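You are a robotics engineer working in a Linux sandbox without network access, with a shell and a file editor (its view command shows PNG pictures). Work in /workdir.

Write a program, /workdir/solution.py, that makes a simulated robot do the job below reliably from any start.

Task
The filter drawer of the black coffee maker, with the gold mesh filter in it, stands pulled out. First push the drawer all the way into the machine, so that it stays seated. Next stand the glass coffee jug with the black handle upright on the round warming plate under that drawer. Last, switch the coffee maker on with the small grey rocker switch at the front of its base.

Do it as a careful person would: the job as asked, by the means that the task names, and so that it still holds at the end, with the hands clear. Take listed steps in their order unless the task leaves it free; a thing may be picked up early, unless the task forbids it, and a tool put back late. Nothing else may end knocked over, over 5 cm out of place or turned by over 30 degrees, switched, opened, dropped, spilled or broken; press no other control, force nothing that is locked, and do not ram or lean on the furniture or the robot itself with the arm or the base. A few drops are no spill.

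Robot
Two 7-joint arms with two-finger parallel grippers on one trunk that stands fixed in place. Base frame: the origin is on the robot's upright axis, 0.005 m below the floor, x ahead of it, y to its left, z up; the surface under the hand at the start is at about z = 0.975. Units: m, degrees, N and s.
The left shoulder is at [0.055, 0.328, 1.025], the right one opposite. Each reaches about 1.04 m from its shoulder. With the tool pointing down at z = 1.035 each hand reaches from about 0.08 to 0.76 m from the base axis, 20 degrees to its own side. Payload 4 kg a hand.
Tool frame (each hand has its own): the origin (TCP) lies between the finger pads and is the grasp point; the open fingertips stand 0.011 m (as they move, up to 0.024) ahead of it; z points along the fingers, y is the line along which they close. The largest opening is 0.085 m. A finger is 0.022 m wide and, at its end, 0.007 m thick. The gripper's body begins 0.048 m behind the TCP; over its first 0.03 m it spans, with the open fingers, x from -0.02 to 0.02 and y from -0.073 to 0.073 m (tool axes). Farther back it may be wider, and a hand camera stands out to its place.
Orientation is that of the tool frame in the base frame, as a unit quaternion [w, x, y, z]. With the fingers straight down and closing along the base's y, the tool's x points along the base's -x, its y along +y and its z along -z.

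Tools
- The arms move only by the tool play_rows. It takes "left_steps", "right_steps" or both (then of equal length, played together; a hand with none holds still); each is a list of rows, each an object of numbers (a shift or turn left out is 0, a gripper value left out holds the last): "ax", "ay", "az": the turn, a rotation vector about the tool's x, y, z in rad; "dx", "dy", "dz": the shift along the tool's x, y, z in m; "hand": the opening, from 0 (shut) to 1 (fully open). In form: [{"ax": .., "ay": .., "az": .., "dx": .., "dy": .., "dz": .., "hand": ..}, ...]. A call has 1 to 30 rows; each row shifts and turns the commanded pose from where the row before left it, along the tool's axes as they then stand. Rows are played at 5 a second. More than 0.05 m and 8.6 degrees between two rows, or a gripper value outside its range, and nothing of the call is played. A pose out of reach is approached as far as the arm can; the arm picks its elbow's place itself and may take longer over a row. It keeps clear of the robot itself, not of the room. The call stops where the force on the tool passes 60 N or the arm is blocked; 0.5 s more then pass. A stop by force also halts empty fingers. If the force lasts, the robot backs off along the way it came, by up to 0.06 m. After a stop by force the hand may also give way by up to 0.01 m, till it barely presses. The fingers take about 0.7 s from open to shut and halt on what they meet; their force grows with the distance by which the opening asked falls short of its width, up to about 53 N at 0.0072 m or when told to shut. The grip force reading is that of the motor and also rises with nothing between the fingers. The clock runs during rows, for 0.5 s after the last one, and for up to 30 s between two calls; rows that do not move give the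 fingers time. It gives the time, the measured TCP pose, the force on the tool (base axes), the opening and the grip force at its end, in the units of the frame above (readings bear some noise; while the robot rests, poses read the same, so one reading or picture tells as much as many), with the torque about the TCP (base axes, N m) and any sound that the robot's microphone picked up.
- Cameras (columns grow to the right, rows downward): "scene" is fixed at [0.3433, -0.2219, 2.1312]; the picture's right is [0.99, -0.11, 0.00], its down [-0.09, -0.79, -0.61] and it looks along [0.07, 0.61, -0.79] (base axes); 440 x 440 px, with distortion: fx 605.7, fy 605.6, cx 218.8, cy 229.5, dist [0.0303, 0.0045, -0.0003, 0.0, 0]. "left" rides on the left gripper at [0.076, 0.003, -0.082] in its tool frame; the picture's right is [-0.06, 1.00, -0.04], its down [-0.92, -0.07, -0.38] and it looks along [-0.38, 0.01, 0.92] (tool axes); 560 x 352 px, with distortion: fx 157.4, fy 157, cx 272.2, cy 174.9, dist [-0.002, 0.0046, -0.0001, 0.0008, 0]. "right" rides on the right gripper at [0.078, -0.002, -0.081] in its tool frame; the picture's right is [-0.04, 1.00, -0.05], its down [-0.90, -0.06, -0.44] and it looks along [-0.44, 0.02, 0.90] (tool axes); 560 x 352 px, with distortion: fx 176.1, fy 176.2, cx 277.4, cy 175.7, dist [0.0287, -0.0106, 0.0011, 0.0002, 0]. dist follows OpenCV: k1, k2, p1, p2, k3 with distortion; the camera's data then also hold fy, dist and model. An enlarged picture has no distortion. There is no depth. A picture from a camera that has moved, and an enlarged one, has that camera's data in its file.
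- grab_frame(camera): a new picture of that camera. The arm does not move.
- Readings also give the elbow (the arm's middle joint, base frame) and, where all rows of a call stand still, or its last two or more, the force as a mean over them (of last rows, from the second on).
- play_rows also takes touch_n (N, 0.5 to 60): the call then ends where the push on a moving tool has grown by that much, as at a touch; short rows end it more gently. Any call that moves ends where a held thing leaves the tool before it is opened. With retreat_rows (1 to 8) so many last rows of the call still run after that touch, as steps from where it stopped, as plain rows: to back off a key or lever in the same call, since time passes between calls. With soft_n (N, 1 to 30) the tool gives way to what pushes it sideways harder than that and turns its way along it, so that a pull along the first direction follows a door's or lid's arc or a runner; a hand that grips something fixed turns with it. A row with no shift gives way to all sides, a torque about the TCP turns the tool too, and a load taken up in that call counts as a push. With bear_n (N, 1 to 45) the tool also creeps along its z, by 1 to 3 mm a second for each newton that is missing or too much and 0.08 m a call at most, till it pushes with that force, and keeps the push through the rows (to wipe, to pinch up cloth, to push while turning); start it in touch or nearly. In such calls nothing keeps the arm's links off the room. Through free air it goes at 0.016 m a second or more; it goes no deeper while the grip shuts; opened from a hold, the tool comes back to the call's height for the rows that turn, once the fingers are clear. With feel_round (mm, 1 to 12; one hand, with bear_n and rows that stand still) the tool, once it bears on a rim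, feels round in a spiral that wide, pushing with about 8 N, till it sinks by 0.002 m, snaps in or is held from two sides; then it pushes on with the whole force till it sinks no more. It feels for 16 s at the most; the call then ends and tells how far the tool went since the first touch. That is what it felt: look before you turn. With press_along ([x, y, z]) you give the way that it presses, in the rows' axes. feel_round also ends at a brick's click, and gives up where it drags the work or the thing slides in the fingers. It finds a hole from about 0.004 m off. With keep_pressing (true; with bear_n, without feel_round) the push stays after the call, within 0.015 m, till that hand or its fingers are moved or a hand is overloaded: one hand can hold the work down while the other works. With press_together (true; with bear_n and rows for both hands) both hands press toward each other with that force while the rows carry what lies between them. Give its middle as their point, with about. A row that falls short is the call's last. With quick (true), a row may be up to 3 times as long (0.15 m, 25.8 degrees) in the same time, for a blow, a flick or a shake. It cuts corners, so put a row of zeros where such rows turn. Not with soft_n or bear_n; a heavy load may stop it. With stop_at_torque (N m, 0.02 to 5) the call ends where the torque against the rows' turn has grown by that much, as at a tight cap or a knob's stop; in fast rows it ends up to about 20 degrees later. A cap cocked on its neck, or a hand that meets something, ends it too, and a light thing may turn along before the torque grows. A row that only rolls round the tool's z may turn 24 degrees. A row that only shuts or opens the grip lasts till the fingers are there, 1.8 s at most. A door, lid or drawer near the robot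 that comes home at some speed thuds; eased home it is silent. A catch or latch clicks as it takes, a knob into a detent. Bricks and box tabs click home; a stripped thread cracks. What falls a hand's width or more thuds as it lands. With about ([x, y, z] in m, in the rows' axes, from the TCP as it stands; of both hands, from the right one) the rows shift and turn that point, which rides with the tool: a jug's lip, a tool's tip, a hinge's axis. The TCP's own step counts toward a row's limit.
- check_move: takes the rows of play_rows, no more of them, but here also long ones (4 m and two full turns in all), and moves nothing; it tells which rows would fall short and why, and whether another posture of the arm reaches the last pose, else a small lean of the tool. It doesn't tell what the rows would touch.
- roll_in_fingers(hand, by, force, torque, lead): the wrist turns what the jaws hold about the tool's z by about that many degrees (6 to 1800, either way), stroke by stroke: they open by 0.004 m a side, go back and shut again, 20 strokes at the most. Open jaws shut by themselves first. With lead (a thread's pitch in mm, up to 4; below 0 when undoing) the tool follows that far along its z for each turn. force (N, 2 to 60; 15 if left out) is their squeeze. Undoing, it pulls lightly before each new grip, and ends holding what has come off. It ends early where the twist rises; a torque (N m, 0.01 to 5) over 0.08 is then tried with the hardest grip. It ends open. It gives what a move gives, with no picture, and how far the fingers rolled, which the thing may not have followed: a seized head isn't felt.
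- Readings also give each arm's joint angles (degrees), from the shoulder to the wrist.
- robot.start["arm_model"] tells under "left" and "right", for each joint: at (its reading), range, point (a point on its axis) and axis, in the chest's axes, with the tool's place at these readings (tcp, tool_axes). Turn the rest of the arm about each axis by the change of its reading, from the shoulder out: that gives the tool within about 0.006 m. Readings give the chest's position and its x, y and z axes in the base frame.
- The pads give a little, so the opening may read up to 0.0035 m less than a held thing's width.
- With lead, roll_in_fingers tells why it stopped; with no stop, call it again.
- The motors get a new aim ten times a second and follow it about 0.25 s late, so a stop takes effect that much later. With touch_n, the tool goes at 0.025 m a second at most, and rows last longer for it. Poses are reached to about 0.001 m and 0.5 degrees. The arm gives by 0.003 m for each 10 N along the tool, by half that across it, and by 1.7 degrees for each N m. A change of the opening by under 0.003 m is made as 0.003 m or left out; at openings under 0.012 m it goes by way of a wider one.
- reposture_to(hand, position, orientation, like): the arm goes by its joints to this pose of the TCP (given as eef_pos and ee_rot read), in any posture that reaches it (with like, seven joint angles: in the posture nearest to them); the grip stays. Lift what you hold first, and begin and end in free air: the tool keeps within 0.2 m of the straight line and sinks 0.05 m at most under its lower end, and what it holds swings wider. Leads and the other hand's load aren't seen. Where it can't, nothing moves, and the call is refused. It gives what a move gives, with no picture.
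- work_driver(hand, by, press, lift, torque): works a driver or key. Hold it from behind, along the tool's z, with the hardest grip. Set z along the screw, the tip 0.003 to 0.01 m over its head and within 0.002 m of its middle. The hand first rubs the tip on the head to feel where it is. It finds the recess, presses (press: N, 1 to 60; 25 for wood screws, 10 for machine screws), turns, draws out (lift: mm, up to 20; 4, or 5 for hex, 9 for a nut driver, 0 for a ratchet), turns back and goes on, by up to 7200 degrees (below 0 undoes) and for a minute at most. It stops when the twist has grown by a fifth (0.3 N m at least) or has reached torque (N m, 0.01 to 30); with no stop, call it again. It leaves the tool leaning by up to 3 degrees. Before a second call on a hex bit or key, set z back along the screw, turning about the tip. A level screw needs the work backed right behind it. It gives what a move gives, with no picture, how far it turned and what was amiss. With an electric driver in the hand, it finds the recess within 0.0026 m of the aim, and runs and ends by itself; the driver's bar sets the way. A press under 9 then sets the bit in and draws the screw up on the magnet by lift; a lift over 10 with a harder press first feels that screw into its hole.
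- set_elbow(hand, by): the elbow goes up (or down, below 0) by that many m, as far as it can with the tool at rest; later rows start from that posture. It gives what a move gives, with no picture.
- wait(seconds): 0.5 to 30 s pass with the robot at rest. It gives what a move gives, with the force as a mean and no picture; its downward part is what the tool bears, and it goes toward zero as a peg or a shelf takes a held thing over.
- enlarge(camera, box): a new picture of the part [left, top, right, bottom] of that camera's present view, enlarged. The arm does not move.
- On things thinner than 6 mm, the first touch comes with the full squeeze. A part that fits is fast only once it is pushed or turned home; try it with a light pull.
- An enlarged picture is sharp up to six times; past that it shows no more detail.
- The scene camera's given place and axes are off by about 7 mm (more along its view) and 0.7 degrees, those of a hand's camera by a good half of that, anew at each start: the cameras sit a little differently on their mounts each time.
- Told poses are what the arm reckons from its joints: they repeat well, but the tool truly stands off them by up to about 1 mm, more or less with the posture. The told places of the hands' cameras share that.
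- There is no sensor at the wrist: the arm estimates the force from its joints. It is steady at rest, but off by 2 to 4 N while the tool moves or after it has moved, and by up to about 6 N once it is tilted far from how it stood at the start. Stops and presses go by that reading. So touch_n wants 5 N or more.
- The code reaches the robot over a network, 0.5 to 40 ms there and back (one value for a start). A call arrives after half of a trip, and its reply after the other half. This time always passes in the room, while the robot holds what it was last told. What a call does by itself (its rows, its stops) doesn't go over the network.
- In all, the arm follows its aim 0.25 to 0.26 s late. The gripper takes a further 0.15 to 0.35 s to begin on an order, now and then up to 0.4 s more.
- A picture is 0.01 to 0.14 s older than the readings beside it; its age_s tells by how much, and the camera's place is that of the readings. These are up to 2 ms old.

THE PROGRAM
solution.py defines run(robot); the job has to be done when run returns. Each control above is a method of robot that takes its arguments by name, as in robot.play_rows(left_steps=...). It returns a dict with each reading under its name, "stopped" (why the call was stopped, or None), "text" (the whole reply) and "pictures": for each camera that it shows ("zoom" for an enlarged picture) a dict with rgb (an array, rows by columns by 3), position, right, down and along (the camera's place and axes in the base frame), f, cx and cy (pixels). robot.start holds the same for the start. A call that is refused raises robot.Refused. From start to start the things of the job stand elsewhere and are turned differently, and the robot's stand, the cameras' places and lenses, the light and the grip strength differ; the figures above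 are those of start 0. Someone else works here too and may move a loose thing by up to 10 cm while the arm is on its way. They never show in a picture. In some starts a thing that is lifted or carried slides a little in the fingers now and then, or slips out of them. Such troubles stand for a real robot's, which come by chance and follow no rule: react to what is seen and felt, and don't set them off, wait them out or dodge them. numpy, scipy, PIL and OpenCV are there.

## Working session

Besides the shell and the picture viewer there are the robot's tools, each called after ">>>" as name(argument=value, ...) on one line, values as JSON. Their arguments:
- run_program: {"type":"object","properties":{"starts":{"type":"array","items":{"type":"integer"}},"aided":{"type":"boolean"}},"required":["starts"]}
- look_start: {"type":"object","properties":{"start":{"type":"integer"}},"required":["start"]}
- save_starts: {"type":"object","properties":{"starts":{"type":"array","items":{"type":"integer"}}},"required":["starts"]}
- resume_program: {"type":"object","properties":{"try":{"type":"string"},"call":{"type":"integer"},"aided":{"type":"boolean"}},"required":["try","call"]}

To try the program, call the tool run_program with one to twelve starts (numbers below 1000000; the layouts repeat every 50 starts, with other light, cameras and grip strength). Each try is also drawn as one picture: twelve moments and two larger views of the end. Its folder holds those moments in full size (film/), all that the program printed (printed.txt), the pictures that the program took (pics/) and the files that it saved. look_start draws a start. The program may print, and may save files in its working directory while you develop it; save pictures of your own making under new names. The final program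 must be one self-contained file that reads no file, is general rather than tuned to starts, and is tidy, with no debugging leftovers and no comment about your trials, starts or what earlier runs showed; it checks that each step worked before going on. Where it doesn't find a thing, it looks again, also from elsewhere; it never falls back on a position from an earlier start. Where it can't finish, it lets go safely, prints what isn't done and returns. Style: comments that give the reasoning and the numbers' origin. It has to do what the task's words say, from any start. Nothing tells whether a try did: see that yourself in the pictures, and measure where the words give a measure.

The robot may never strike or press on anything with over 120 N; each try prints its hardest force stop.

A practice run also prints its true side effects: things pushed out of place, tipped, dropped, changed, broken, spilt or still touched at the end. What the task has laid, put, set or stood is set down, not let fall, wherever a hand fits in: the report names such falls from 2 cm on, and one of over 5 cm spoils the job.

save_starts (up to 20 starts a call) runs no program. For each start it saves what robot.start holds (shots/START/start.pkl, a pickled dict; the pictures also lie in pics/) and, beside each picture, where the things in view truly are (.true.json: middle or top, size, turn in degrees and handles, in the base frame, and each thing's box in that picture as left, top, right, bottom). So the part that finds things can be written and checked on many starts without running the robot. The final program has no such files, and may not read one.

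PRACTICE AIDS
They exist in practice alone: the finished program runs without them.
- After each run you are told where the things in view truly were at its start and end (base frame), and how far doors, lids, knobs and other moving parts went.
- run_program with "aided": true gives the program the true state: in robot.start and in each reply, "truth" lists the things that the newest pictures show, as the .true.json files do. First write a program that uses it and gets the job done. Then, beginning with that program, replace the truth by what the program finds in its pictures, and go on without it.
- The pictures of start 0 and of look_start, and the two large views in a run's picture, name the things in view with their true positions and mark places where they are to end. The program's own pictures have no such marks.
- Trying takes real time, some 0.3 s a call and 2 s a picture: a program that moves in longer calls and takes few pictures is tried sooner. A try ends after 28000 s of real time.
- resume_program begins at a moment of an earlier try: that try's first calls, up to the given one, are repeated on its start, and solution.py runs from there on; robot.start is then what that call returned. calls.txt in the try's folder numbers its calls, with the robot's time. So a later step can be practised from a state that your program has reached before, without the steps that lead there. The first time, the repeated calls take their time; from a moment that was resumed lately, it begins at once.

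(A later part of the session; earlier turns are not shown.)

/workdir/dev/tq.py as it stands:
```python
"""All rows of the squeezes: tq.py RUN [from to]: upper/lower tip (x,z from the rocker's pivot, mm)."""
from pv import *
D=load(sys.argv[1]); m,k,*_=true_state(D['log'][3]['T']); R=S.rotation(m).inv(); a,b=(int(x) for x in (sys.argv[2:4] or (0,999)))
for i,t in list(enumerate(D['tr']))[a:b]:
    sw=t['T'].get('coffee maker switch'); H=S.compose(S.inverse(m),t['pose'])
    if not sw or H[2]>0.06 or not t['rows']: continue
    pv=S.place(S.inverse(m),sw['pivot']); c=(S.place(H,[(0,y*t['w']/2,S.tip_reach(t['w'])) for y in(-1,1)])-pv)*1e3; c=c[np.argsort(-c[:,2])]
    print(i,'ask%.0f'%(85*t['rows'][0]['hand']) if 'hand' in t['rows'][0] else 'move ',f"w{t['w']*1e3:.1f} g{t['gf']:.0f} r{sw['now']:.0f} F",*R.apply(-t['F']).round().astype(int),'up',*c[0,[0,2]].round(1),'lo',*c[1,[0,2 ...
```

```bash
cd /workdir && cat src/p3_sight.py
```

```text
def solid(points, rounding=0.0, shades=(-1, 0)):
    """A convex body round the points.

    Its shades tell how it looks before the room and before other bodies:
    -1 darker, 1 lighter, 0 either way.
    """
    if rounding:
        grid = np.array(list(itertools.product((-1, -0.42, 0, 0.42, 1), repeat=3)))
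        ball = rounding * unit(grid[np.abs(grid).max(1) == 1])
        points = (np.asarray(points)[:, None] + ball).reshape(-1, 3)
    hull = ConvexHull(points)
    return SimpleNamespace(corners=hull.points[hull.vertices], shades=shades,
                           faces=np.unique(hull.equations.round(6), axis=0))


def corners(box, margin=0.0):
    return np.array(list(itertools.product(*(np.array(box) + ((-margin,), (margin,))).T)))


def block(box, rounding=0.0, shades=(-1, 0)):
    return solid(corners(box, -rounding), rounding, shades)


def lathed(*profile):
    return np.concatenate([ring(radius, height, 48) for radius, height in profile])


def outline(body, eye, spacing):
    """Points on the body's outline, that many radians apart for the eye, and their normals."""
    rays = unit(body.corners - eye)
    middle = unit(rays.mean(0))
    flat = rays @ null_space([middle]) / np.maximum(rays @ middle, 0.05)[:, None]
    loop = ConvexHull(flat).vertices
    loop = np.r_[loop, loop[0]]
    arc = np.r_[0.0, np.cumsum(np.linalg.norm(np.diff(rays[loop], axis=0), axis=1))]
    at = np.arange(spacing / 2, arc[-1], spacing)
    points = np.stack([np.interp(at, arc, values) for values in body.corners[loop].T], 1)
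    normals = unit(np.cross(rays[loop[:-1]], rays[loop[1:]]))[np.searchsorted(arc, at) - 1]
    return points, normals * -np.sign(normals @ middle)[:, None]


def ray_entries(body, eye, points):
    """Where the rays from the eye enter the body: 1 is at the points, inf is nowhere."""
    height = body.faces[:, :3] @ eye + body.faces[:, 3]
    slope = (points - eye) @ body.faces[:, :3].T + 1e-12
    crossing = -height / slope
    entry = np.where(slope < 0, crossing, 0.0).max(1)
    return np.where(entry < np.where(slope > 0, crossing, np.inf).min(1), entry, np.inf)


BODIES = {
    'machine': [
        block(BASE, 0.011), block(COLUMN, 0.011), block(TANK, 0.007), block(LID, 0.0135),
        block(HOUSING), block(SHOULDER),
        solid(lathed((0.0614, 0.0412), (0.0614, 0.0414)), shades=(-1, -1)),  # warming plate
        *(solid(lathed((0.003, 0), (0.003, 0.0002))[:, ::-1] + (-0.0904, y, 0.0214), shades=(-1, 1))
          for y in (-0.0386, -0.0534))],                                     # lamps
    'drawer': [block(DRAWER_FRONT, 0.004), block(PULL, 0.0054), block(TRAY)],
    'rocker': [block(((-0.0054, -0.0117, -0.0112), (0.0042, 0.0117, 0.0105)), 0.0026, (0, 0)),
               block(((-0.0056, -0.0109, -0.0098), (-0.0054, 0.0109, 0.0108)), shades=(0, 1))],  # its face
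    'jug': [solid(lathed(*BELLY), shades=(0, 0)), solid(lathed(*COLLAR)),
            solid(lathed((RIM_RADIUS, JUG_HEIGHT), (RIM_RADIUS, JUG_HEIGHT + 0.0005)), shades=(0, 0))],
    'handle': [solid(HANDLE[i:i + 2], 0.0067) for i in range(3)],
    # The open fingers' pads: their black rubber, and the light metal side next to it.
    'pads': [solid(corners(box) * (1, side, 1), shades=(shade, shade)) for side in (-1, 1)
             for box, shade in ((((-0.0101, 0.0423, -0.026), (0.01, 0.0447, 0.0097)), -1),
                                (((0.01, 0.0447, -0.026), (0.0101, 0.05, 0.0097)), 1))],
}
MACHINE_PARTS, JUG_PARTS = ('machine', 'drawer', 'rocker'), ('jug', 'handle')


class Picture:
    """An enlarged picture of the hand's camera that just holds the points, or all its view."""

    def __init__(self, arm, points=None):
        size = np.array(arm.lens['rgb'].shape[1::-1])
        low, part = np.zeros(2), 1.0
        if points is not None:
            seen = (place(inverse(arm.pose), points) - arm.camera) @ arm.camera_axes.T
            pixels = np.clip(self.pixels(arm.lens, seen), 0, size)
            part = np.clip(1.1 * (np.ptp(pixels, axis=0) / size).max(), 1 / 6, 1)
            low = np.clip((pixels.min(0) + pixels.max(0) - part * size) / 2, 0, size - part * size)
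        box = np.r_[low, low + part * size].astype(int).tolist()
        self.data = arm.robot.enlarge(camera=arm.side, box=box)['pictures']['zoom']
        self.side, self.hand, self.opening = arm.side, arm.pose, arm.opening
        axes = Rotation.from_matrix([self.data[name] for name in ('right', 'down', 'along')])
        self.camera = pose_of(self.data['position'], axes.inv())
        grey = cv2.GaussianBlur(self.data['rgb'].mean(2, dtype=np.float32), (0, 0), 0.8)
        # Ratios of brightness don't depend on the light; the offset keeps down the grain.
        self.level = np.log(grey + 0.15 * np.percentile(grey, 90))

    @staticmethod
    def pixels(lens, seen):
        return lens['f'] * seen[..., :2] / np.maximum(seen[..., 2:], 0.005) + (lens['cx'], lens['cy'])

    def without_hand(self):
        """The brightness levels, blanked where the gripper is in the picture."""
        level, half, tip = self.level.copy(), self.opening / 2, tip_reach(self.opening)
        finger = np.r_[corners(((-0.011, half, tip), (0.011, half + 0.008, tip)), 0.002),
                       corners(((-0.02, half, tip - 0.05), (0.02, half + 0.03, tip - 0.045)), 0.002)]
        links = np.r_[finger[8:], corners(((-0.02, 0.008, -0.095), (0.02, 0.065, -0.095)))]
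        body = corners(((-0.036, -0.04, -0.1), (0.036, 0.04, -0.07)))
        to_camera = compose(inverse(self.camera), self.hand)
        for piece in (finger, finger * (1, -1, 1), links, links * (1, -1, 1), body):
            pixels = self.pixels(self.data, place(to_camera, piece)).astype(np.int32)
            cv2.fillConvexPoly(level, cv2.convexHull(pixels), np.nan)
        return level

    def sample(self, level, seen):
        """The levels at points of the camera's frame; NaN where they aren't in view."""
        pixels = self.pixels(self.data, seen)
        return map_coordinates(level, (pixels[..., 1], pixels[..., 0]), order=1, cval=np.nan)


class Estimate:
    """All that is unknown as one vector with its covariance, refined picture by picture."""
    SLOTS = {'left': slice(0, 6), 'right': slice(6, 12),  # how the cameras are off their told poses
             'machine': slice(12, 18), 'scale': 18, 'drawer': 19, 'rocker': 20,
             'jug': slice(21, 27)}                        # its height counts from the counter
    STEPS = np.r_[np.tile([1e-5] * 3 + [1e-3] * 3, 3), 1e-4, 1e-5, 1e-2, [1e-5] * 3, [1e-3] * 3]
    OFFSETS = np.arange(-45, 46)  # the steps across an outline at which its edge is sought

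    def __init__(self):
        self.values, self.covariance = np.zeros(27), np.zeros((27, 27))
        for side in ('left', 'right'):
            self.assume(side, 0.0, (0.003, 0.003, 0.006, 0.3, 0.3, 0.3))

    def __getitem__(self, name):
        return self.values[self.SLOTS[name]].copy()

    def assume(self, name, value, spread):
        """Take it to be about that; with a spread, forget what was known of it."""
        slot = self.SLOTS[name]
        self.values[slot] = value
        if spread is not None:
            self.covariance[slot], self.covariance[:, slot] = 0.0, 0.0
            self.loosen(name, spread)

    def loosen(self, name, spread):
        """Allow that it has changed by about that much; a matrix holds one such change a row."""
        changes = np.zeros((6, len(self.values)))
        if np.ndim(spread):
            changes[:, self.SLOTS[name]] = spread if np.ndim(spread) == 2 else np.diag(spread)
        else:
            changes[0, self.SLOTS[name]] = spread
        self.covariance += changes.T @ changes

    def pose(self, part):
        scale = self['scale']
        machine = shifted(self['machine'], (0, 0, COUNTER_HEIGHT * scale))
        if part in JUG_PARTS:
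            return shifted(self['jug'], (0, 0, machine[2]))
        if part == 'drawer':
            return np.r_[place(machine, (-scale * self['drawer'], 0, 0)), machine[3:]]
        if part == 'rocker':
            return np.r_[place(machine, scale * np.array(ROCKER_PIVOT)), machine[3], 0, self['rocker']]
        return machine

    def bounds(self, parts, margin=0.015):
        """Points round the parts, that far out."""
        return np.concatenate([place(self.pose(part), self['scale'] * body.corners) + margin * step
                               for part in parts for body in BODIES[part]
                               for step in np.r_[np.eye(3), -np.eye(3)]])

    def frame(self, part, picture):
        """The matrix and the shift that take a part's points into the camera's frame."""
        pose, scale = (picture.hand, 1.0) if part == 'pads' else (self.pose(part), self['scale'])
        pose = compose(inverse(compose(picture.camera, self[picture.side])), pose)
        return scale * rotation(pose).as_matrix(), pose[:3]

    def marks(self, picture, parts, spacing=6.0, beyond_view=False):
        """The visible outlines of the parts as marks so many pixels apart, in the camera's frame."""
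        frames = {part: self.frame(part, picture) for part in parts}
        found = []
        for part, (matrix, shift) in frames.items():
            eye = np.linalg.solve(matrix, -shift)
            for index, body in enumerate(BODIES[part]):
                points, normals = outline(body, eye, spacing / picture.data['f'])
                found.append((points @ matrix.T + shift, unit(normals @ matrix.T),
                              *(np.repeat([value], len(points), 0) for value in (body.shades, part, index))))
        columns = [np.concatenate(column) for column in zip(*found)]
        level = picture.level if 'pads' in parts else picture.without_hand()
        in_view = np.isfinite(picture.sample(level, columns[0])) | beyond_view
        points, normals, shades, names, bodies = (column[in_view] for column in columns)
        entries = np.full(len(points), np.inf)
        for part, (matrix, shift) in frames.items():
            back = np.linalg.inv(matrix)
            beside = (points + 0.0004 * normals - shift) @ back.T
            for body in BODIES[part]:
                entries = np.minimum(entries, ray_entries(body, back @ -shift, beside))
            if part == 'machine':  # from above, the wall cabinet hides the back of the lid
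                entries[ray_entries(block(CABINET), back @ -shift, beside) < 1] = 0.0
        shades, shown = np.where(np.isinf(entries), *shades.T), entries > 1
        return SimpleNamespace(points=points[shown], normals=normals[shown], shades=shades[shown],
                               parts=names[shown], bodies=bodies[shown], level=level,
                               outermost=np.isinf(entries[shown]),
                               pixel=np.linalg.norm(points[shown], axis=1) / picture.data['f'])

    def slopes(self, picture, marks):
        """How far each mark moves along its normal with each of the unknowns."""
        slopes = np.zeros((len(marks.points), len(self.values)))
        for part in set(marks.parts):
            own, (matrix, shift) = marks.parts == part, self.frame(part, picture)
            local = (marks.points[own] - shift) @ np.linalg.inv(matrix).T
            for i in np.flatnonzero(self.covariance.diagonal()):
                self.values[i] += self.STEPS[i]
                matrix, shift = self.frame(part, picture)
                self.values[i] -= self.STEPS[i]
                moves = local @ matrix.T + shift - marks.points[own]
                slopes[own, i] = (moves * marks.normals[own]).sum(1) / self.STEPS[i]
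        return slopes

    def edges(self, picture, marks, steps):
        """For each mark, at steps of that length across it: how much like its edge it looks there."""
        across = marks.points[:, None] + (marks.normals * steps[:, None])[:, None] * self.OFFSETS[:, None]
        rise = np.nan_to_num(np.gradient(picture.sample(marks.level, across), axis=1))
        rise = uniform_filter1d(rise, 3, axis=0)  # an edge goes on to the next mark, grain doesn't
        return np.where(marks.shades[:, None] * rise > 0, 0.0, rise ** 2)

    def align(self, picture, parts):
        """Of all that the doubt allows, take what lays the most marks on edges."""
        marks = self.marks(picture, parts)
        variances, directions = np.linalg.eigh(self.covariance)
        root = directions * np.sqrt(np.maximum(variances, 0.0))
        moves = self.slopes(picture, marks) @ root
        steps = np.maximum(marks.pixel, np.linalg.norm(moves, axis=1) / 12)
        edges = self.edges(picture, marks, steps)
        merit = edges / (edges + 0.04 ** 2) * np.where(marks.shades, 1.0, 0.5)[:, None]
        # Only those few directions of the doubt are searched that show in this picture.
        patterns, sizes, turns = np.linalg.svd(moves / steps[:, None], full_matrices=False)
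        shows = (np.abs(patterns * sizes) > 1.5).any(0)
        random = np.random.default_rng(0)
        guesses = 1.3 * random.normal(size=(3000, shows.sum()))
        for slack in (4, 3, 3, 2, 2, 1.5, 1.5, 1, 1):
            blunt = grey_dilation(merit, structure=[-(np.arange(-8, 9) / (2 * slack)) ** 2])
            at = np.rint(guesses @ (patterns * sizes)[:, shows].T).astype(int) - self.OFFSETS[0]
            scores = blunt[np.arange(len(blunt)), np.clip(at, 0, len(self.OFFSETS) - 1)].sum(1)
            best = guesses[np.argsort((guesses ** 2).sum(1) - scores)[:150]]
            a, b, c = random.choice(best, (3, 1500))
            guesses = np.r_[best, a + random.random((1500, 1)) * (b - c)]
        self.values += root @ turns[shows].T @ best[0]

    def fit(self, picture, parts):
        """Draw the parts' outlines onto the picture's edges; the marks tell which ones met an edge."""
        prior = self.values.copy()
        self.align(picture, parts)
        for breadth in (1.5, 1.0):
            marks, start = self.marks(picture, parts), self.values.copy()
            slopes = self.slopes(picture, marks) / marks.pixel[:, None]
            edges, window = self.edges(picture, marks, marks.pixel), breadth * (1.5 + 0.0004 / marks.pixel)
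            for _ in range(10):
                at = slopes @ (self.values - start)
                pull = edges * np.exp(-0.5 * ((self.OFFSETS - at[:, None]) / window[:, None]) ** 2) + 1e-12
                strength = pull.sum(1)
                goal = pull @ self.OFFSETS / strength
                scatter = pull @ self.OFFSETS ** 2 / strength - goal ** 2
                trust = strength ** 2 / (strength ** 2 + (0.001 * window) ** 2)
                trust /= 1 + ((goal - at) / (0.6 * window)) ** 4
                # Neighbouring marks err alike, so only every tenth counts as a reading.
                weights = 0.1 * trust / (scatter + 0.3 + (0.0004 / marks.pixel) ** 2)
                information = slopes.T * weights @ slopes
                covariance = np.linalg.solve(np.eye(len(prior)) + self.covariance @ information,
                                             self.covariance)
                self.values = prior + covariance @ (slopes.T * weights @ (goal - slopes @ (prior - start)))
        self.covariance = covariance
        nearest = np.where(np.abs(self.OFFSETS - at[:, None]) < 0.7 * window[:, None], edges, 0.0)
        marks.met = nearest.max(1) / (nearest.max(1) + 0.03 ** 2)
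        self.fitted = marks
        return self

    def share(self, parts):
        """How well the parts' outlines met edges in the last fit, from 0 to 1; a few marks prove little."""
        met = self.fitted.met[np.isin(self.fitted.parts, parts)]
        return met.sum() / (len(met) + 2)

    def evidence(self, parts):
        """How many more of the parts' marks met an edge than would by chance."""
        return (self.fitted.met[np.isin(self.fitted.parts, parts)] - 0.45).sum()

    def assuming(self, guess):
        """A copy in which the guess, {name: (value, spread)}, replaces what was known."""
        estimate = copy.copy(self)
        estimate.values, estimate.covariance = self.values.copy(), self.covariance.copy()
        for name, (value, spread) in guess.items():
            estimate.assume(name, value, spread)
        return estimate

    def contrast(self, picture, parts, places, reach):
        """With the parts at each place: how much more the brightness changes across their outline than along it."""
        marks = self.marks(picture, parts, 0.025 * picture.data['f'], beyond_view=True)
        matrix, shift = self.frame(parts[0], picture)
        steps = reach * np.array([marks.normals, unit(np.cross(marks.normals, marks.points))])
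        probes = (marks.points + np.array([steps, -steps]) - shift).reshape(-1, 3) @ np.linalg.inv(matrix).T
        turns = Rotation.from_euler('z', -places[:, 3], degrees=True).as_matrix()
        points = probes @ (turns * places[:, 4, None, None]) + places[:, None, :3]
        seen = place(inverse(compose(picture.camera, self[picture.side])), points)
        change = np.subtract(*np.split(picture.sample(marks.level, seen), 2, axis=1))
        across, along = np.split(np.tanh(np.abs(change) / (40 * reach)), 2, axis=1)
        return np.nansum(across - along, 1) / (len(marks.points) + 5)

    def search(self, picture, parts, places, guess, reach, count):
        """The guesses for the most likely few of the places (x, y, z, yaw, scale)."""
        # Places that are seen from about the same side share one outline.
        back = Rotation.from_euler('z', -places[:, 3], degrees=True)
        aspects = np.rint(7 * unit(back.apply(picture.camera[:3] - places[:, :3]))) @ (400, 20, 1)
        scores = np.zeros(len(places))
        for aspect in set(aspects):
            alike = np.flatnonzero(aspects == aspect)
            typical = self.assuming(guess(*places[alike[len(alike) // 2]]))
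            scores[alike] = typical.contrast(picture, parts, places[alike], reach)
        places, guesses = places[np.argsort(-scores)], []
        while len(guesses) < count and len(places):
            guesses.append(guess(*places[0]))
            places = places[(np.abs(places - places[0]) > (0.03, 0.03, 0.02, 10, 1)).any(1)]
        return guesses


class Scene:
    """What is known of the machine and the jug, and the looks that keep it up to date."""
    # The share of an outline that lies on edges is about 0.85 where it belongs, and up to 0.6
    # by chance. Less is asked of the machine, as the jug may hide a part of it.
    FOUND, MACHINE_FOUND = 0.7, 0.64

    def __init__(self):
        self.estimate = Estimate()
        self.estimate.assume('drawer', 0.92 * DRAWER_TRAVEL, 0.01)  # it "stands pulled out"
        self.kitchen = None  # the machine's pose before it was touched
        self.jug_known = False

    machine = property(lambda self: self.estimate.pose('machine'))
    jug = property(lambda self: self.estimate.pose('jug'))
    yaw = property(lambda self: self.machine[3])
    inward = property(lambda self: rotation(self.machine).apply((1, 0, 0)))
    scale = property(lambda self: self.estimate['scale'])
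    drawer = property(lambda self: self.estimate['drawer'])
    rocker = property(lambda self: self.estimate['rocker'])
    parts = property(lambda self: MACHINE_PARTS + JUG_PARTS * self.jug_known)

    def point(self, *local):
        return place(self.machine, self.scale * np.array(local, float))

    def local(self, point):
        return place(inverse(self.machine), point) / self.scale

    def obstacles(self, drawer):
        """Pairs of a frame and the boxes in it, with the drawer that far open."""
        if self.kitchen is None:
            return [(np.zeros(6), np.array(UNSEEN))]
        out = np.array(((drawer, 0, 0), (0, 0, 0)))
        machine = [BASE, COLUMN, TANK, HOUSING, SHOULDER, LID, DRAWER_FRONT - out, PULL - out]
        kitchen = KITCHEN if self.jug_known else (*KITCHEN, JUG_ZONE)
        return [(self.machine, self.scale * np.array(machine)),
                (self.kitchen, self.scale * np.array(kitchen))]

    def jug_obstacle(self):
        if not self.jug_known:
            return np.zeros((0, 4))
        balls = jug_balls(self.scale)
        return with_radii(place(self.jug, balls[:, :3]), balls[:, 3])

    def fits(self, picture, parts, guesses, judged):
        """A fit from each guess; the first is the one that suits the judged parts best."""
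        fits = [self.estimate.assuming(guess).fit(picture, parts) for guess in guesses]
        return sorted(fits, key=lambda fit: -fit.evidence(judged))

    def accept(self, fit, *checks, least=FOUND):
        """Take the fit over if it lays each of those groups of parts on edges."""
        good = all(fit.share(parts) > least for parts in checks)
        if good:
            self.estimate = fit
        return good

    def see_pads(self, arm):
        """The open fingers' pads are a known target that shows how the camera sits on its mount."""
        pads = np.concatenate([body.corners for body in BODIES['pads']])
        self.estimate.fit(Picture(arm, place(arm.pose, 1.3 * pads)), ['pads'])

    def find_machine(self, arm):
        """Search all of the counter that the robot can reach, in any kitchen's size."""
        def guess(x, y, z, yaw, scale, doubt=0.02):
            return {'machine': ((x, y, 0, yaw, 0, 0), (doubt, doubt, 0.007, 250 * doubt, 0, 0)),
                    'scale': (scale, doubt), 'drawer': (self.drawer, 0.01)}

        grid = itertools.product(np.arange(0.55, 1.1, 0.025), np.arange(-0.7, 0.7, 0.016),
                                 range(-50, 51, 10), np.arange(0.85, 1.08, 0.02))
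        places = np.array([(x, y, COUNTER_HEIGHT * scale, yaw, scale) for x, y, yaw, scale in grid])
        picture = Picture(arm)
        guesses = self.estimate.search(picture, MACHINE_PARTS, places, guess, 0.009, 20)
        fits = self.fits(picture, MACHINE_PARTS, guesses, MACHINE_PARTS)
        # The whole view tells the direction; distance and yaw take an enlarged one.
        picture = Picture(arm, fits[0].bounds(MACHINE_PARTS, 0.04))
        fits = self.fits(picture, MACHINE_PARTS, guesses, MACHINE_PARTS)
        for doubt in (0.02, 0.012, 0.007):
            guesses = [guess(*fit['machine'][:4] + (0, 0, 0, turn * doubt), fit['scale'], doubt)
                       for fit in fits[:3] for turn in (-400, 0, 400)]
            fits = self.fits(picture, MACHINE_PARTS, guesses, MACHINE_PARTS)
        return (self.accept(fits[0], MACHINE_PARTS, least=self.MACHINE_FOUND)
                and self.see_machine(arm))

    def machine_guesses(self, doubt=0.008):
        """A push may have shifted it. Three yaws, as the tank's edges are easily taken for the column's."""
        self.estimate.loosen('machine', (doubt, doubt, 0.0005, 1.5, 0, 0))
        return [{'machine': (self.estimate['machine'] + (0, 0, 0, turn, 0, 0), None)}
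                for turn in (-3, 0, 3)]

    def see_machine(self, arm):
        """See where the machine is and how far its drawer is open."""
        whole = self.estimate.assuming({'drawer': (DRAWER_TRAVEL, 0)}).bounds(MACHINE_PARTS)
        guesses = [{**guess, 'drawer': (opening, 0.008)} for guess in self.machine_guesses()
                   for opening in np.linspace(0, DRAWER_TRAVEL, 9)]
        fit = self.fits(Picture(arm, whole), self.parts, guesses, MACHINE_PARTS)[0]
        if not self.accept(fit, ['machine'], ['drawer'], least=self.MACHINE_FOUND):
            return False
        self.estimate.loosen('drawer', 0.002)
        head = np.r_[self.estimate.bounds(['drawer']), self.point(*corners(LID)[:4])]
        for points in (self.point(*corners(BASE, 0.015)), head):
            self.estimate.fit(Picture(arm, points), self.parts)
        if self.kitchen is None:
            self.kitchen = self.machine
        return True

    def find_jug(self, arm):
        """Search the counter before the machine for the jug's body, then all round it for the handle."""
        def guess(x, y, z, heading, turn):
            return {'jug': ((x, y, z, heading, 0, 0), (0.006, 0.006, 0.001, turn, 0, 0))}

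        spots = self.point(*itertools.product(np.arange(-0.5, -0.13, 0.004), np.arange(-0.2, 0.09, 0.004), [0]))
        places, picture = np.c_[spots, np.tile((0, self.scale), (len(spots), 1))], Picture(arm)
        guesses = self.estimate.search(picture, ['jug'], places, lambda x, y, *_: guess(x, y, 0, 0, 0), 0.003, 8)
        guesses.append(guess(*self.machine[:2], self.scale * PLATE_Z, 0, 0))
        body = self.fits(picture, (*MACHINE_PARTS, 'jug'), guesses, ['jug'])[0]
        picture = Picture(arm, np.r_[body.bounds(['jug']), place(body.pose('jug'), ring(0.11, 0.13, 12))])
        guesses = [guess(*body['jug'][:3], heading, 7) for heading in range(0, 360, 18)]
        fit = self.fits(picture, MACHINE_PARTS + JUG_PARTS, guesses, JUG_PARTS)[0]
        self.jug_known = self.accept(fit, ['jug'], ['handle'])
        return self.jug_known

    def jug_guess(self, pose, spread):
        return {'jug': (shifted(pose, (0, 0, -self.machine[2])), spread)}

    def expect_jug(self, pose):
        self.estimate = self.estimate.assuming(self.jug_guess(pose, None))

    def see_jug(self, arm, *guesses):
        """Look for the jug near where it is expected. Its glass often shows but faintly.

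        A later guess has to beat the first one by more marks than chance would give it.
        """
        picture = Picture(arm, self.estimate.bounds(JUG_PARTS))
        fits = [self.estimate.assuming(guess).fit(picture, self.parts) for guess in guesses]
        best = max(fits, key=lambda fit: fit.evidence(JUG_PARTS) + 6.5 * (fit is fits[0]))
        return best.share(['jug']) > 0.5 and self.accept(best, JUG_PARTS)

    def jug_in_place(self, arm):
        """See whether the jug stands where it was last seen or set down, and where exactly."""
        expected = self.jug
        return (self.see_jug(arm, self.jug_guess(expected, (0.006, 0.006, 0.002, 6, 0, 0)))
                and extent(difference(self.jug, expected), 0.012, 10) < 1)

    def see_held_jug(self, arm, hold):
        """Between the pads the jug pivots about the closing line, or it slides down along them."""
        def slips(*sizes):
            return wrap([compose(compose(arm.pose, slip), inverse(hold)) - jug for slip in np.diag(sizes)])

        jug = compose(arm.pose, inverse(hold))
        self.expect_jug(jug)
        return self.see_jug(
            arm, self.jug_guess(jug, slips(0.003, 0.001, 0.003, 3, 3, 5)),
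            self.jug_guess(shifted(jug, (0, 0, -0.01)), slips(0.009, 0.001, 0.009, 2, 2, 2)))

    def see_base(self, arm, doubt=0.008):
        """See where the front of the base is, which may be that far off."""
        picture = Picture(arm, self.point(*corners(((-0.1, -0.16, 0), (0.06, 0.08, 0.045)), 0.015)))
        fits = self.fits(picture, self.parts, self.machine_guesses(doubt), MACHINE_PARTS)
        return self.accept(fits[0], MACHINE_PARTS, least=self.MACHINE_FOUND)

    def see_rocker(self, arm):
        """See how the rocker stands; the lamps beside it show exactly where the base is."""
        picture = Picture(arm, self.point(*corners(((-0.105, -0.065, -0.005), (-0.085, 0.025, 0.048)))))
        angles = (-ROCKER_THROW, 0, ROCKER_THROW)
        for _ in range(2):  # the second fit is free of the pull toward the first guess
            guesses = [{'rocker': (angle, 6)} for angle in angles]
            fit = max(self.fits(picture, self.parts, guesses, ['rocker']),
                      key=lambda fit: fit.share(['rocker']))
            angles = [fit['rocker']]
        return self.accept(fit, ['rocker'])
```

```bash
cd /workdir && cat dev/mk.sh; cat dev/ed.py; cd dev; OMP_NUM_THREADS=1 timeout 100 python tq.py 037_start15; OMP_NUM_THREADS=1 timeout 100 python tq.py 037_start19
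```

```text
#!/bin/bash
cd /workdir; cat src/p[0-4]*.py dev/logger.py dev/report.py "$@" > solution.py; python3 -m py_compile solution.py && python3 -m pyflakes solution.py 2>/dev/null | head
def sub(path, old, new):
    s=open(path).read(); assert s.count(old)==1,(path,old[:60],s.count(old)); open(path,'w').write(s.replace(old,new))
def between(path,a,b,new):
    s=open(path).read(); i=s.index(a); j=s.index(b,i) if b else len(s); open(path,'w').write(s[:i]+new+s[j:])
H,G,A,P,J=(f'/workdir/src/{f}.py' for f in ('p0_head','p1_geom','p2_arm','p3_sight','p4_job'))
123 move  w51.5 g0 r-12 F 0 -1 0 up 20.7 29.7 lo -15.9 -0.1 p41.0 
124 move  w51.5 g0 r-12 F 0 -1 0 up 19.7 30.2 lo -16.7 0.4 p41.0 
125 move  w51.5 g1 r-12 F -1 -1 -1 up 20.1 24.9 lo -16.3 -4.9 p41.0 
126 move  w51.5 g2 r-12 F 1 -2 -6 up 20.0 24.6 lo -16.1 -5.6 p40.5 
127 move  w52.0 g3 r-12 F 3 -2 -10 up 20.1 24.7 lo -16.2 -5.9 p40.1 
128 move  w52.0 g3 r-12 F 3 -2 -12 up 20.1 24.7 lo -16.1 -6.1 p40.0 
129 ask48 w49.6 g4 r-12 F 3 -1 -13 up 20.3 24.9 lo -14.0 -4.6 p39.6 
130 move  w49.3 g5 r-12 F 4 -2 -13 up 20.2 24.7 lo -14.0 -4.5 p39.7 
131 ask45 w46.1 g4 r-12 F 2 -1 -13 up 20.1 24.8 lo -11.8 -2.7 p39.7 
132 move  w45.6 g3 r-12 F 4 -2 -13 up 20.0 24.7 lo -11.6 -2.5 p39.7 
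133 ask42 w43.2 g5 r-12 F 3 -2 -14 up 20.2 24.7 lo -9.7 -1.0 p39.7 
134 move  w43.2 g4 r-12 F 4 -2 -12 up 20.2 24.9 lo -9.8 -0.8 p39.8 
135 ask39 w39.7 g4 r-3 F 2 -2 -14 up 20.3 24.6 lo -7.2 0.9 p39.8 
136 move  w39.7 g4 r-3 F 6 -2 -14 up 20.3 24.7 lo -7.2 1.0 p39.8 
137 ask36 w37.1 g5 r9 F 5 -1 -15 up 20.3 24.5 lo -5.4 2.6 p39.8 
138 move  w36.8 g4 r9 F -7 -4 -7 up 19.6 24.8 lo -6.1 3.2 p40.2 
139 move  w36.5 g0 r9 F -1 -3 1 up 9.2 25.0 lo -16.5 3.8 p40.8 
137 move  w32.9 g0 r-12 F 1 1 -1 up 7.4 22.4 lo -18.7 5.6 p59.2 
138 move  w32.9 g0 r-12 F 1 1 0 up 7.4 22.7 lo -18.6 5.7 p58.8 
139 move  w32.9 g0 r-12 F 0 0 -1 up 7.5 17.2 lo -18.5 0.2 p58.9 
140 move  w33.1 g1 r-12 F 2 0 -6 up 7.7 17.0 lo -18.3 -0.4 p58.4 
141 move  w33.6 g2 r-12 F 4 1 -10 up 8.4 17.2 lo -17.9 -0.6 p58.1 
142 move  w33.6 g2 r-12 F 5 0 -12 up 8.8 17.1 lo -17.5 -0.8 p58.0 
143 ask29 w30.5 g2 r-12 F 4 1 -12 up 7.9 16.8 lo -16.0 0.7 p58.2 
144 move  w30.0 g1 r-12 F 5 2 -11 up 8.1 16.8 lo -15.5 1.0 p58.2 
145 ask26 w26.9 g2 r-12 F 4 1 -12 up 8.0 16.7 lo -13.0 2.3 p57.8 
146 move  w26.9 g2 r-12 F 6 2 -11 up 8.2 16.8 lo -12.9 2.5 p58.1 
147 ask23 w24.5 g3 r-12 F 6 2 -13 up 8.0 16.7 lo -11.2 3.8 p58.0 
148 move  w24.5 g2 r-12 F 7 2 -13 up 8.0 16.7 lo -11.2 3.8 p58.0 
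149 ask20 w20.9 g2 r12 F 6 0 -14 up 7.9 16.7 lo -8.4 5.6 p58.0 
150 move  w20.9 g1 r12 F 7 1 -13 up 8.0 16.8 lo -8.3 5.7 p58.0 
151 ask17 w17.3 g0 r-0 F 0 1 -2 up 8.2 20.8 lo -5.3 11.5 p57.6 
152 move  w17.3 g0 r-0 F 0 1 -3 up 8.2 20.6 lo -5.3 11.3 p57.7 
160 move  w32.4 g0 r-0 F 1 1 -1 up 8.5 22.1 lo -17.2 5.5 p59.2 
161 move  w32.4 g0 r-0 F 1 1 -1 up 8.8 22.3 lo -17.1 5.6 p59.0 
162 move  w32.4 g0 r-0 F 1 -1 -1 up 8.8 17.2 lo -17.0 0.5 p59.0 
163 move  w32.4 g1 r-0 F 4 0 -6 up 9.3 16.9 lo -16.4 -0.0 p58.6 
164 move  w32.9 g1 r-0 F 6 0 -10 up 9.6 16.9 lo -16.5 -0.4 p58.2 
165 move  w33.1 g3 r-0 F 6 0 -12 up 10.1 17.0 lo -16.0 -0.5 p58.0 
166 ask29 w30.7 g2 r-0 F 6 1 -12 up 9.4 16.9 lo -14.8 0.6 p57.9 
167 move  w30.5 g2 r-0 F 6 1 -11 up 9.4 16.9 lo -14.6 0.7 p58.0 
168 move  w30.7 g2 r-0 F 7 1 -13 up 9.8 17.1 lo -14.3 0.8 p57.8 
169 ask26 w27.6 g2 r-0 F 7 1 -15 up 9.4 16.9 lo -12.3 2.2 p57.9 
170 move  w27.6 g2 r-0 F 8 2 -14 up 9.6 16.9 lo -12.1 2.3 p58.0 
171 ask23 w24.5 g2 r-0 F 7 1 -15 up 9.5 16.8 lo -9.8 3.8 p57.8 
172 move  w24.0 g2 r-0 F 8 1 -15 up 9.4 16.7 lo -9.5 4.0 p58.0 
173 ask20 w20.4 g0 r12 F 2 1 -2 up 6.5 16.9 lo -9.4 5.9 p57.3 
174 move  w20.4 g0 r12 F 1 1 -2 up 7.4 17.1 lo -8.6 6.1 p57.4 
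175 move  w20.9 g1 r12 F 2 1 -7 up 8.5 16.9 lo -7.7 5.5 p57.1 
176 move  w20.9 g2 r12 F 5 2 -11 up 8.6 16.8 lo -7.7 5.4 p56.9 
177 ask17 w16.1 g5 r12 F 4 1 -5 up 5.4 16.8 lo -7.2 8.1 p57.1 
178 move  w16.1 g4 r12 F 6 2 -3 up 5.2 17.1 lo -7.4 8.4 p57.2 
179 move  w15.6 g3 r12 F 7 1 -10 up 5.4 16.8 lo -6.7 8.3 p56.7 
180 move  w15.6 g2 r12 F 7 2 -11 up 5.4 16.9 lo -6.7 8.3 p56.7 
181 move  w15.6 g2 r12 F 8 2 -12 up 5.3 16.8 lo -6.8 8.2 p56.7 
182 ask14 w14.4 g0 r11 F 0 1 -3 up 7.0 18.8 lo -4.1 10.8 p56.1 
```

```bash
cd /workdir/dev; cat ts.py; OMP_NUM_THREADS=1 timeout 300 python ts.py 036 037
```

```text
"""The squeeze: one entry a grip: opening, grip force, bearing, rocker, upper tip x, machine x."""
from pv import *
for r in sys.argv[1:]:
  for p in sorted(glob.glob(f'/workdir/runs/{r}*/log.pkl')):
    D=load(p.split('/')[-2]); m,k,*_=true_state(D['log'][3]['T']); s=p.split('/')[-2]; T=D['tr']; last=0
    for i,t in enumerate(T[:-1]):
        sw=t['T'].get('coffee maker switch'); H=S.compose(S.inverse(m),t['pose'])
        if not sw or H[2]>0.06 or not t['rows'] or 'hand' not in t['rows'][0]: continue
        pv=S.place(S.inverse(m),sw['pivot']); c=S.place(H,[(x,y*t['w']/2,S.tip_reach(t['w'])) for x in(-.011,.011) for y in(-1,1)]); up=c[[0,2]] if c[0,2]>c[1,2] else c[[1,3]]; tip=up[up[:,2].argmin()]
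        s+=('\n  ' if i-last>12 else ' | ')+f"w{t['w']*1e3:.0f} g{t['gf']:.0f} B{t['F'][2]:.0f} r{sw['now']:.0f} in{1e3*(tip[0]-pv[0]-0.0065*k):.1f} m{1e3*(pv[0]+0.094*k):.0f}"; last=i
    print(s,' END',[t['T']['coffee maker switch']['now'] for t in T if 'coffee maker switch' in t['T']][-1])
036_start11
  w31 g4 B12 r-12 in5.0 m4 | w28 g4 B11 r-12 in4.8 m4 | w24 g3 B11 r-12 in4.8 m4 | w22 g8 B15 r3 in4.8 m4 | w20 g16 B15 r12 in4.9 m4  END 12.0
036_start12
  w30 g4 B13 r-12 in1.1 m3 | w27 g2 B11 r-12 in0.8 m3 | w26 g17 B13 r-11 in0.8 m3 | w23 g20 B17 r-4 in-1.2 m4 | w20 g18 B18 r12 in-2.4 m4  END 12.0
036_start13
  w51 g6 B8 r-12 in8.0 m6 | w47 g6 B10 r-12 in8.1 m6 | w45 g6 B11 r-12 in8.1 m6 | w40 g0 B-2 r-5 in6.5 m6
  w50 g6 B9 r-5 in8.6 m6 | w47 g5 B9 r-5 in8.6 m6 | w45 g5 B9 r-5 in8.7 m6 | w42 g4 B1 r-4 in8.6 m6 | w34 g4 B-2 r5 in5.5 m6
  w51 g5 B9 r5 in8.3 m6 | w47 g6 B10 r5 in8.3 m6 | w44 g5 B9 r5 in8.2 m6 | w42 g6 B11 r5 in8.8 m6 | w35 g2 B-2 r8 in7.1 m6 | w36 g6 B1 r12 in7.9 m7  END 12.0
036_start27
  w30 g2 B12 r-12 in1.4 m8 | w28 g2 B13 r-12 in6.7 m8 | w25 g2 B12 r-12 in1.3 m8 | w24 g21 B14 r-11 in1.4 m8 | w20 g18 B18 r2 in-0.3 m8 | w20 g11 B-1 r2 in4.6 m8
  w31 g3 B12 r2 in6.6 m8 | w28 g3 B14 r2 in1.2 m8 | w25 g2 B13 r2 in1.2 m8 | w22 g2 B14 r2 in1.3 m8 | w20 g15 B15 r11 in1.1 m8 | w16 g0 B4 r12 in1.0 m10  END 11.9
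036_start7
  w30 g3 B11 r-12 in-2.0 m4 | w28 g3 B12 r-12 in6.5 m4 | w25 g2 B12 r-12 in6.7 m4 | w20 g7 B13 r12 in-2.0 m4  END 12.0
037_start14
  w30 g3 B12 r-12 in0.8 m2 | w28 g3 B12 r-12 in9.5 m2 | w23 g8 B13 r3 in0.2 m2 | w19 g0 B1 r12 in0.6 m3  END 11.7
037_start15
  w50 g4 B13 r-12 in12.8 m6 | w46 g4 B13 r-12 in12.7 m6 | w43 g5 B14 r-12 in12.7 m6 | w40 g4 B14 r-3 in12.8 m6 | w37 g5 B15 r9 in12.7 m6  END 9.2
037_start16
  w31 g3 B11 r-12 in7.4 m5 | w28 g3 B13 r-12 in7.3 m5 | w26 g3 B12 r-12 in7.5 m5 | w21 g0 B1 r12 in4.6 m7  END 12.0
037_start17
  w31 g3 B14 r-12 in-2.9 m2 | w28 g2 B14 r-12 in8.2 m2 | w25 g0 B5 r12 in-3.5 m2  END 12.0
037_start18
  w30 g3 B11 r-12 in4.9 m3 | w27 g3 B12 r-12 in5.0 m3 | w24 g4 B11 r-12 in4.8 m3 | w19 g0 B0 r12 in4.2 m3  END 12.0
037_start19
  w30 g2 B12 r-12 in-2.0 m4 | w27 g2 B12 r-12 in-1.9 m4 | w24 g3 B13 r-12 in6.6 m4 | w21 g2 B14 r12 in-2.0 m4 | w17 g0 B2 r-0 in6.7 m5
  w31 g2 B12 r-0 in7.8 m5 | w28 g2 B15 r-0 in-0.3 m5 | w24 g2 B15 r-0 in7.9 m5 | w20 g0 B2 r12 in5.0 m10 | w16 g5 B5 r12 in3.8 m11 | w14 g0 B3 r11 in-2.7 m13  END 11.2
037_start20
  w31 g2 B12 r-12 in-2.5 m2 | w28 g3 B14 r-12 in6.4 m2 | w24 g3 B13 r-12 in6.1 m2 | w22 g0 B0 r12 in-1.7 m2  END 12.0
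037_start21
  w31 g2 B9 r-12 in7.3 m3 | w28 g3 B12 r-12 in7.3 m3 | w24 g8 B13 r-10 in7.3 m3 | w21 g7 B14 r4 in1.4 m3
  w31 g2 B11 r5 in2.2 m3 | w29 g3 B10 r5 in2.5 m3 | w25 g3 B12 r5 in2.4 m3 | w23 g2 B12 r5 in2.6 m3 | w21 g18 B12 r12 in2.3 m3  END 12.0
```

```bash
cd /workdir/dev; cat logger.py report.py tq.py; ls ../runs/037_start15; cat ../runs/037_start15/printed.txt | head -50
```

```text
# ---- practice logging
import pickle, time
np.set_printoptions(precision=1, suppress=True, linewidth=200)
LOG, TR, TRUTH, JOB = [], [], {}, []
def true_state(T):
    dr = T['filter drawer']; c = T['coffee carafe']
    a = -np.array(dr['axis']); a /= np.linalg.norm(a)
    k = dr['shut_open'][1] / 0.133
    if 'warming plate' in T:
        k = (dr['handles'][0][2] - T['warming plate']['top'][2]) / 0.235
    o = np.array(dr['handles'][0]) + a * (dr['now'] + 0.108 * k); o[2] -= 0.278 * k
    h = c['yaw'] - 90; d = np.array([np.cos(np.radians(h)), np.sin(np.radians(h)), 0])
    jug = np.r_[(np.array(c['centre']) - 0.0235 * k * d)[:2], c['foot_top_z'][0], h, 0, 0]
    sw = T.get('coffee maker switch', {'now': -12})['now']
    return np.r_[o, np.degrees(np.arctan2(a[1], a[0])), 0, 0], k, dr['now'] / k, jug, sw
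import sys
class Tap:
    """The robot, noting every picture."""
    def __init__(s, robot): s.robot = robot; TRUTH.update({t['name']: t for t in robot.start.get('truth', [])})
    def __getattr__(s, name): return getattr(s.robot, name)
    def enlarge(s, camera, box):
        r = s.robot.enlarge(camera=camera, box=box); f = sys._getframe(1); arm = f.f_locals['arm']
        names = []
        while f is not None and len(names) < 6: names.append(f.f_code.co_name); f = f.f_back
        seen = {t['name']: t for t in r.get('truth', [])}; TRUTH.update(seen)
        LOG.append(dict(name='<'.join(names[1:]), side=camera, pic=r['pictures']['zoom'], pose=arm.pose, opening=arm.opening, T=dict(TRUTH), seen=list(seen), box=box,
                        prior=(JOB[0].scene.estimate.values.copy(), JOB[0].scene.estimate.covariance.copy()), clock=arm.reply['clock']))
        return r
_init = Job.__init__
def init(self, robot): _init(self, robot); JOB[:] = [self]
Job.__init__ = init
_play = Arm.play
def play(self, rows, **o):
    q0, pose0 = self.joints, self.pose
    r = _play(self, rows, **o)
    if not r and not ('left the tool' in self.reply['stopped'] and JOB[0].hold is None): print('STOP', self.reply['stopped'][:60], end='; ')
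    TR.append(dict(pose=self.pose, q=self.joints, q0=q0, pose0=pose0, F=self.read('contact_force'), M=self.read('wrist_torque'), w=self.opening, gf=self.read('grip_force'), rows=rows, heard=self.reply.get('heard'), clock=self.reply['clock'], T={t['name']: t for t in self.reply.get('truth', []) if 'coffee' in t['name'] or 'drawer' in t['name']}))
    return r
Arm.play = play
_run = run
def run(robot):
    try: _run(Tap(robot))
    finally: pickle.dump(dict(start=robot.start, log=LOG, tr=TR), open('log.pkl', 'wb'))

# ---- practice reporting
def errors(sc):
    if 'filter drawer' not in TRUTH: return None
    m, k, d, j, r = true_state(TRUTH); M = sc.machine; c = TRUTH['coffee carafe']
    e = place(inverse(m), sc.point(-0.09, 0, 0.04)) - k * np.array((-0.09, 0, 0.04))
    cen = place(sc.jug, sc.scale * np.array((0.0235, 0, 0.0745)))
    return dict(m='%.0f,%.0f,%.0f,%.1f,k%.0f' % (*(e * 1e3), M[3] - m[3], 1e3 * (sc.scale - k)), d='%.0f/%.0f' % (sc.drawer * 1e3, d * 1e3), r='%.0f/%.0f' % (sc.rocker, r),
                j='%.0f,%.0f' % (1e3 * np.linalg.norm((cen - c['centre'])[:2]), wrap(sc.jug[3] - j[3])))
SH = []
_acc = Scene.accept
def accept(self, fit, *checks, **k): SH.append(min(fit.share(p) for p in checks)); return _acc(self, fit, *checks, **k)
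Scene.accept = accept
def watch(name, tag, keys):
    f = getattr(Scene, name)
    def g(self, *a, **k):
        SH.clear(); ok = f(self, *a, **k); SH.append(1); e = errors(self)
        if e is None: e = dict(m='', d='%.0f' % (1e3 * self.drawer), r='%.0f' % self.rocker, j='')
        odd = [x for x in keys if e[x] and (x in 'dr' or max(abs(float(v)) for v in e[x].split(',')[:4]) > 4)]
        if odd or not ok or min(SH) < 0.76: print(f"{tag}{'' if ok else '!'}{100 * min(SH):.0f}", *(e[x] for x in odd), end='; ')
        return ok
    setattr(Scene, name, g)
for a in (('see_machine', 'M', 'md'), ('find_jug', 'FJ', 'j'), ('jug_in_place', 'J', 'j'), ('see_held_jug', 'H', 'j'), ('see_rocker', 'R', 'r'), ('see_base', 'B', 'm')): watch(*a)
_best = Routes.best
def best(self):
    w = _best(self)
    if w is None: print('-', end=' '); return w
    if hasattr(w, 'grasp'): print('\n', 'turn %.0f' % w.turn[0] if hasattr(w, 'turn') else 'place %d' % w.heading, '%.0fmm p%.0f c%.1f' % (w.grasp.thickness * 1e3, wrap(w.grasp.hand[5] - 90), w.cost), end='; ')
    if hasattr(w, 'squeeze'): print('\n sq c%.1f w%.0f' % (w.squeeze.cost, 1e3 * w.squeeze.opening), *rotation(w.squeeze.pose).as_euler('ZYZ', degrees=True).round().astype(int), end='; ')
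    if w.swing: print('swing', end=' ')
    return w
Routes.best = best
"""All rows of the squeezes: tq.py RUN [from to]: upper/lower tip (x,z from the rocker's pivot, mm)."""
from pv import *
D=load(sys.argv[1]); m,k,*_=true_state(D['log'][3]['T']); R=S.rotation(m).inv(); a,b=(int(x) for x in (sys.argv[2:4] or (0,999)))
for i,t in list(enumerate(D['tr']))[a:b]:
    sw=t['T'].get('coffee maker switch'); H=S.compose(S.inverse(m),t['pose'])
    if not sw or H[2]>0.06 or not t['rows']: continue
    pv=S.place(S.inverse(m),sw['pivot']); c=(S.place(H,[(0,y*t['w']/2,S.tip_reach(t['w'])) for y in(-1,1)])-pv)*1e3; c=c[np.argsort(-c[:,2])]
    print(i,'ask%.0f'%(85*t['rows'][0]['hand']) if 'hand' in t['rows'][0] else 'move ',f"w{t['w']*1e3:.1f} g{t['gf']:.0f} r{sw['now']:.0f} F",*R.apply(-t['F']).round().astype(int),'up',*c[0,[0,2]].round(1),'lo',*c[1,[0,2]].round(1),'p%.1f'%(S.rotation(H).as_euler('ZYZ',degrees=True)[1]-90),t['heard'] or '')
calls.txt
film
film.png
log.pkl
pics
printed.txt
solution.py
M74 127/127; M77 126/127; B!61; M84 -1/0; - 
 turn 56 14mm p90 c3.5; swing 
 place 180 14mm p39 c2.8; swing STOP stopped in row 4 (left hand): the force on the tool changed ; Trying again: stopped in row 4 (left hand): the force on the tool changed by as much as was asked; the commanded pose now lies on the row's line, as far along as the tool got

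 place 180 14mm p39 c1.1; STOP stopped in row 4 (left hand): the force on the tool changed ; R85 -11/-12; 
 sq c0.3 w43 24 131 130; R85 12/9; M78 -1/0; 
```

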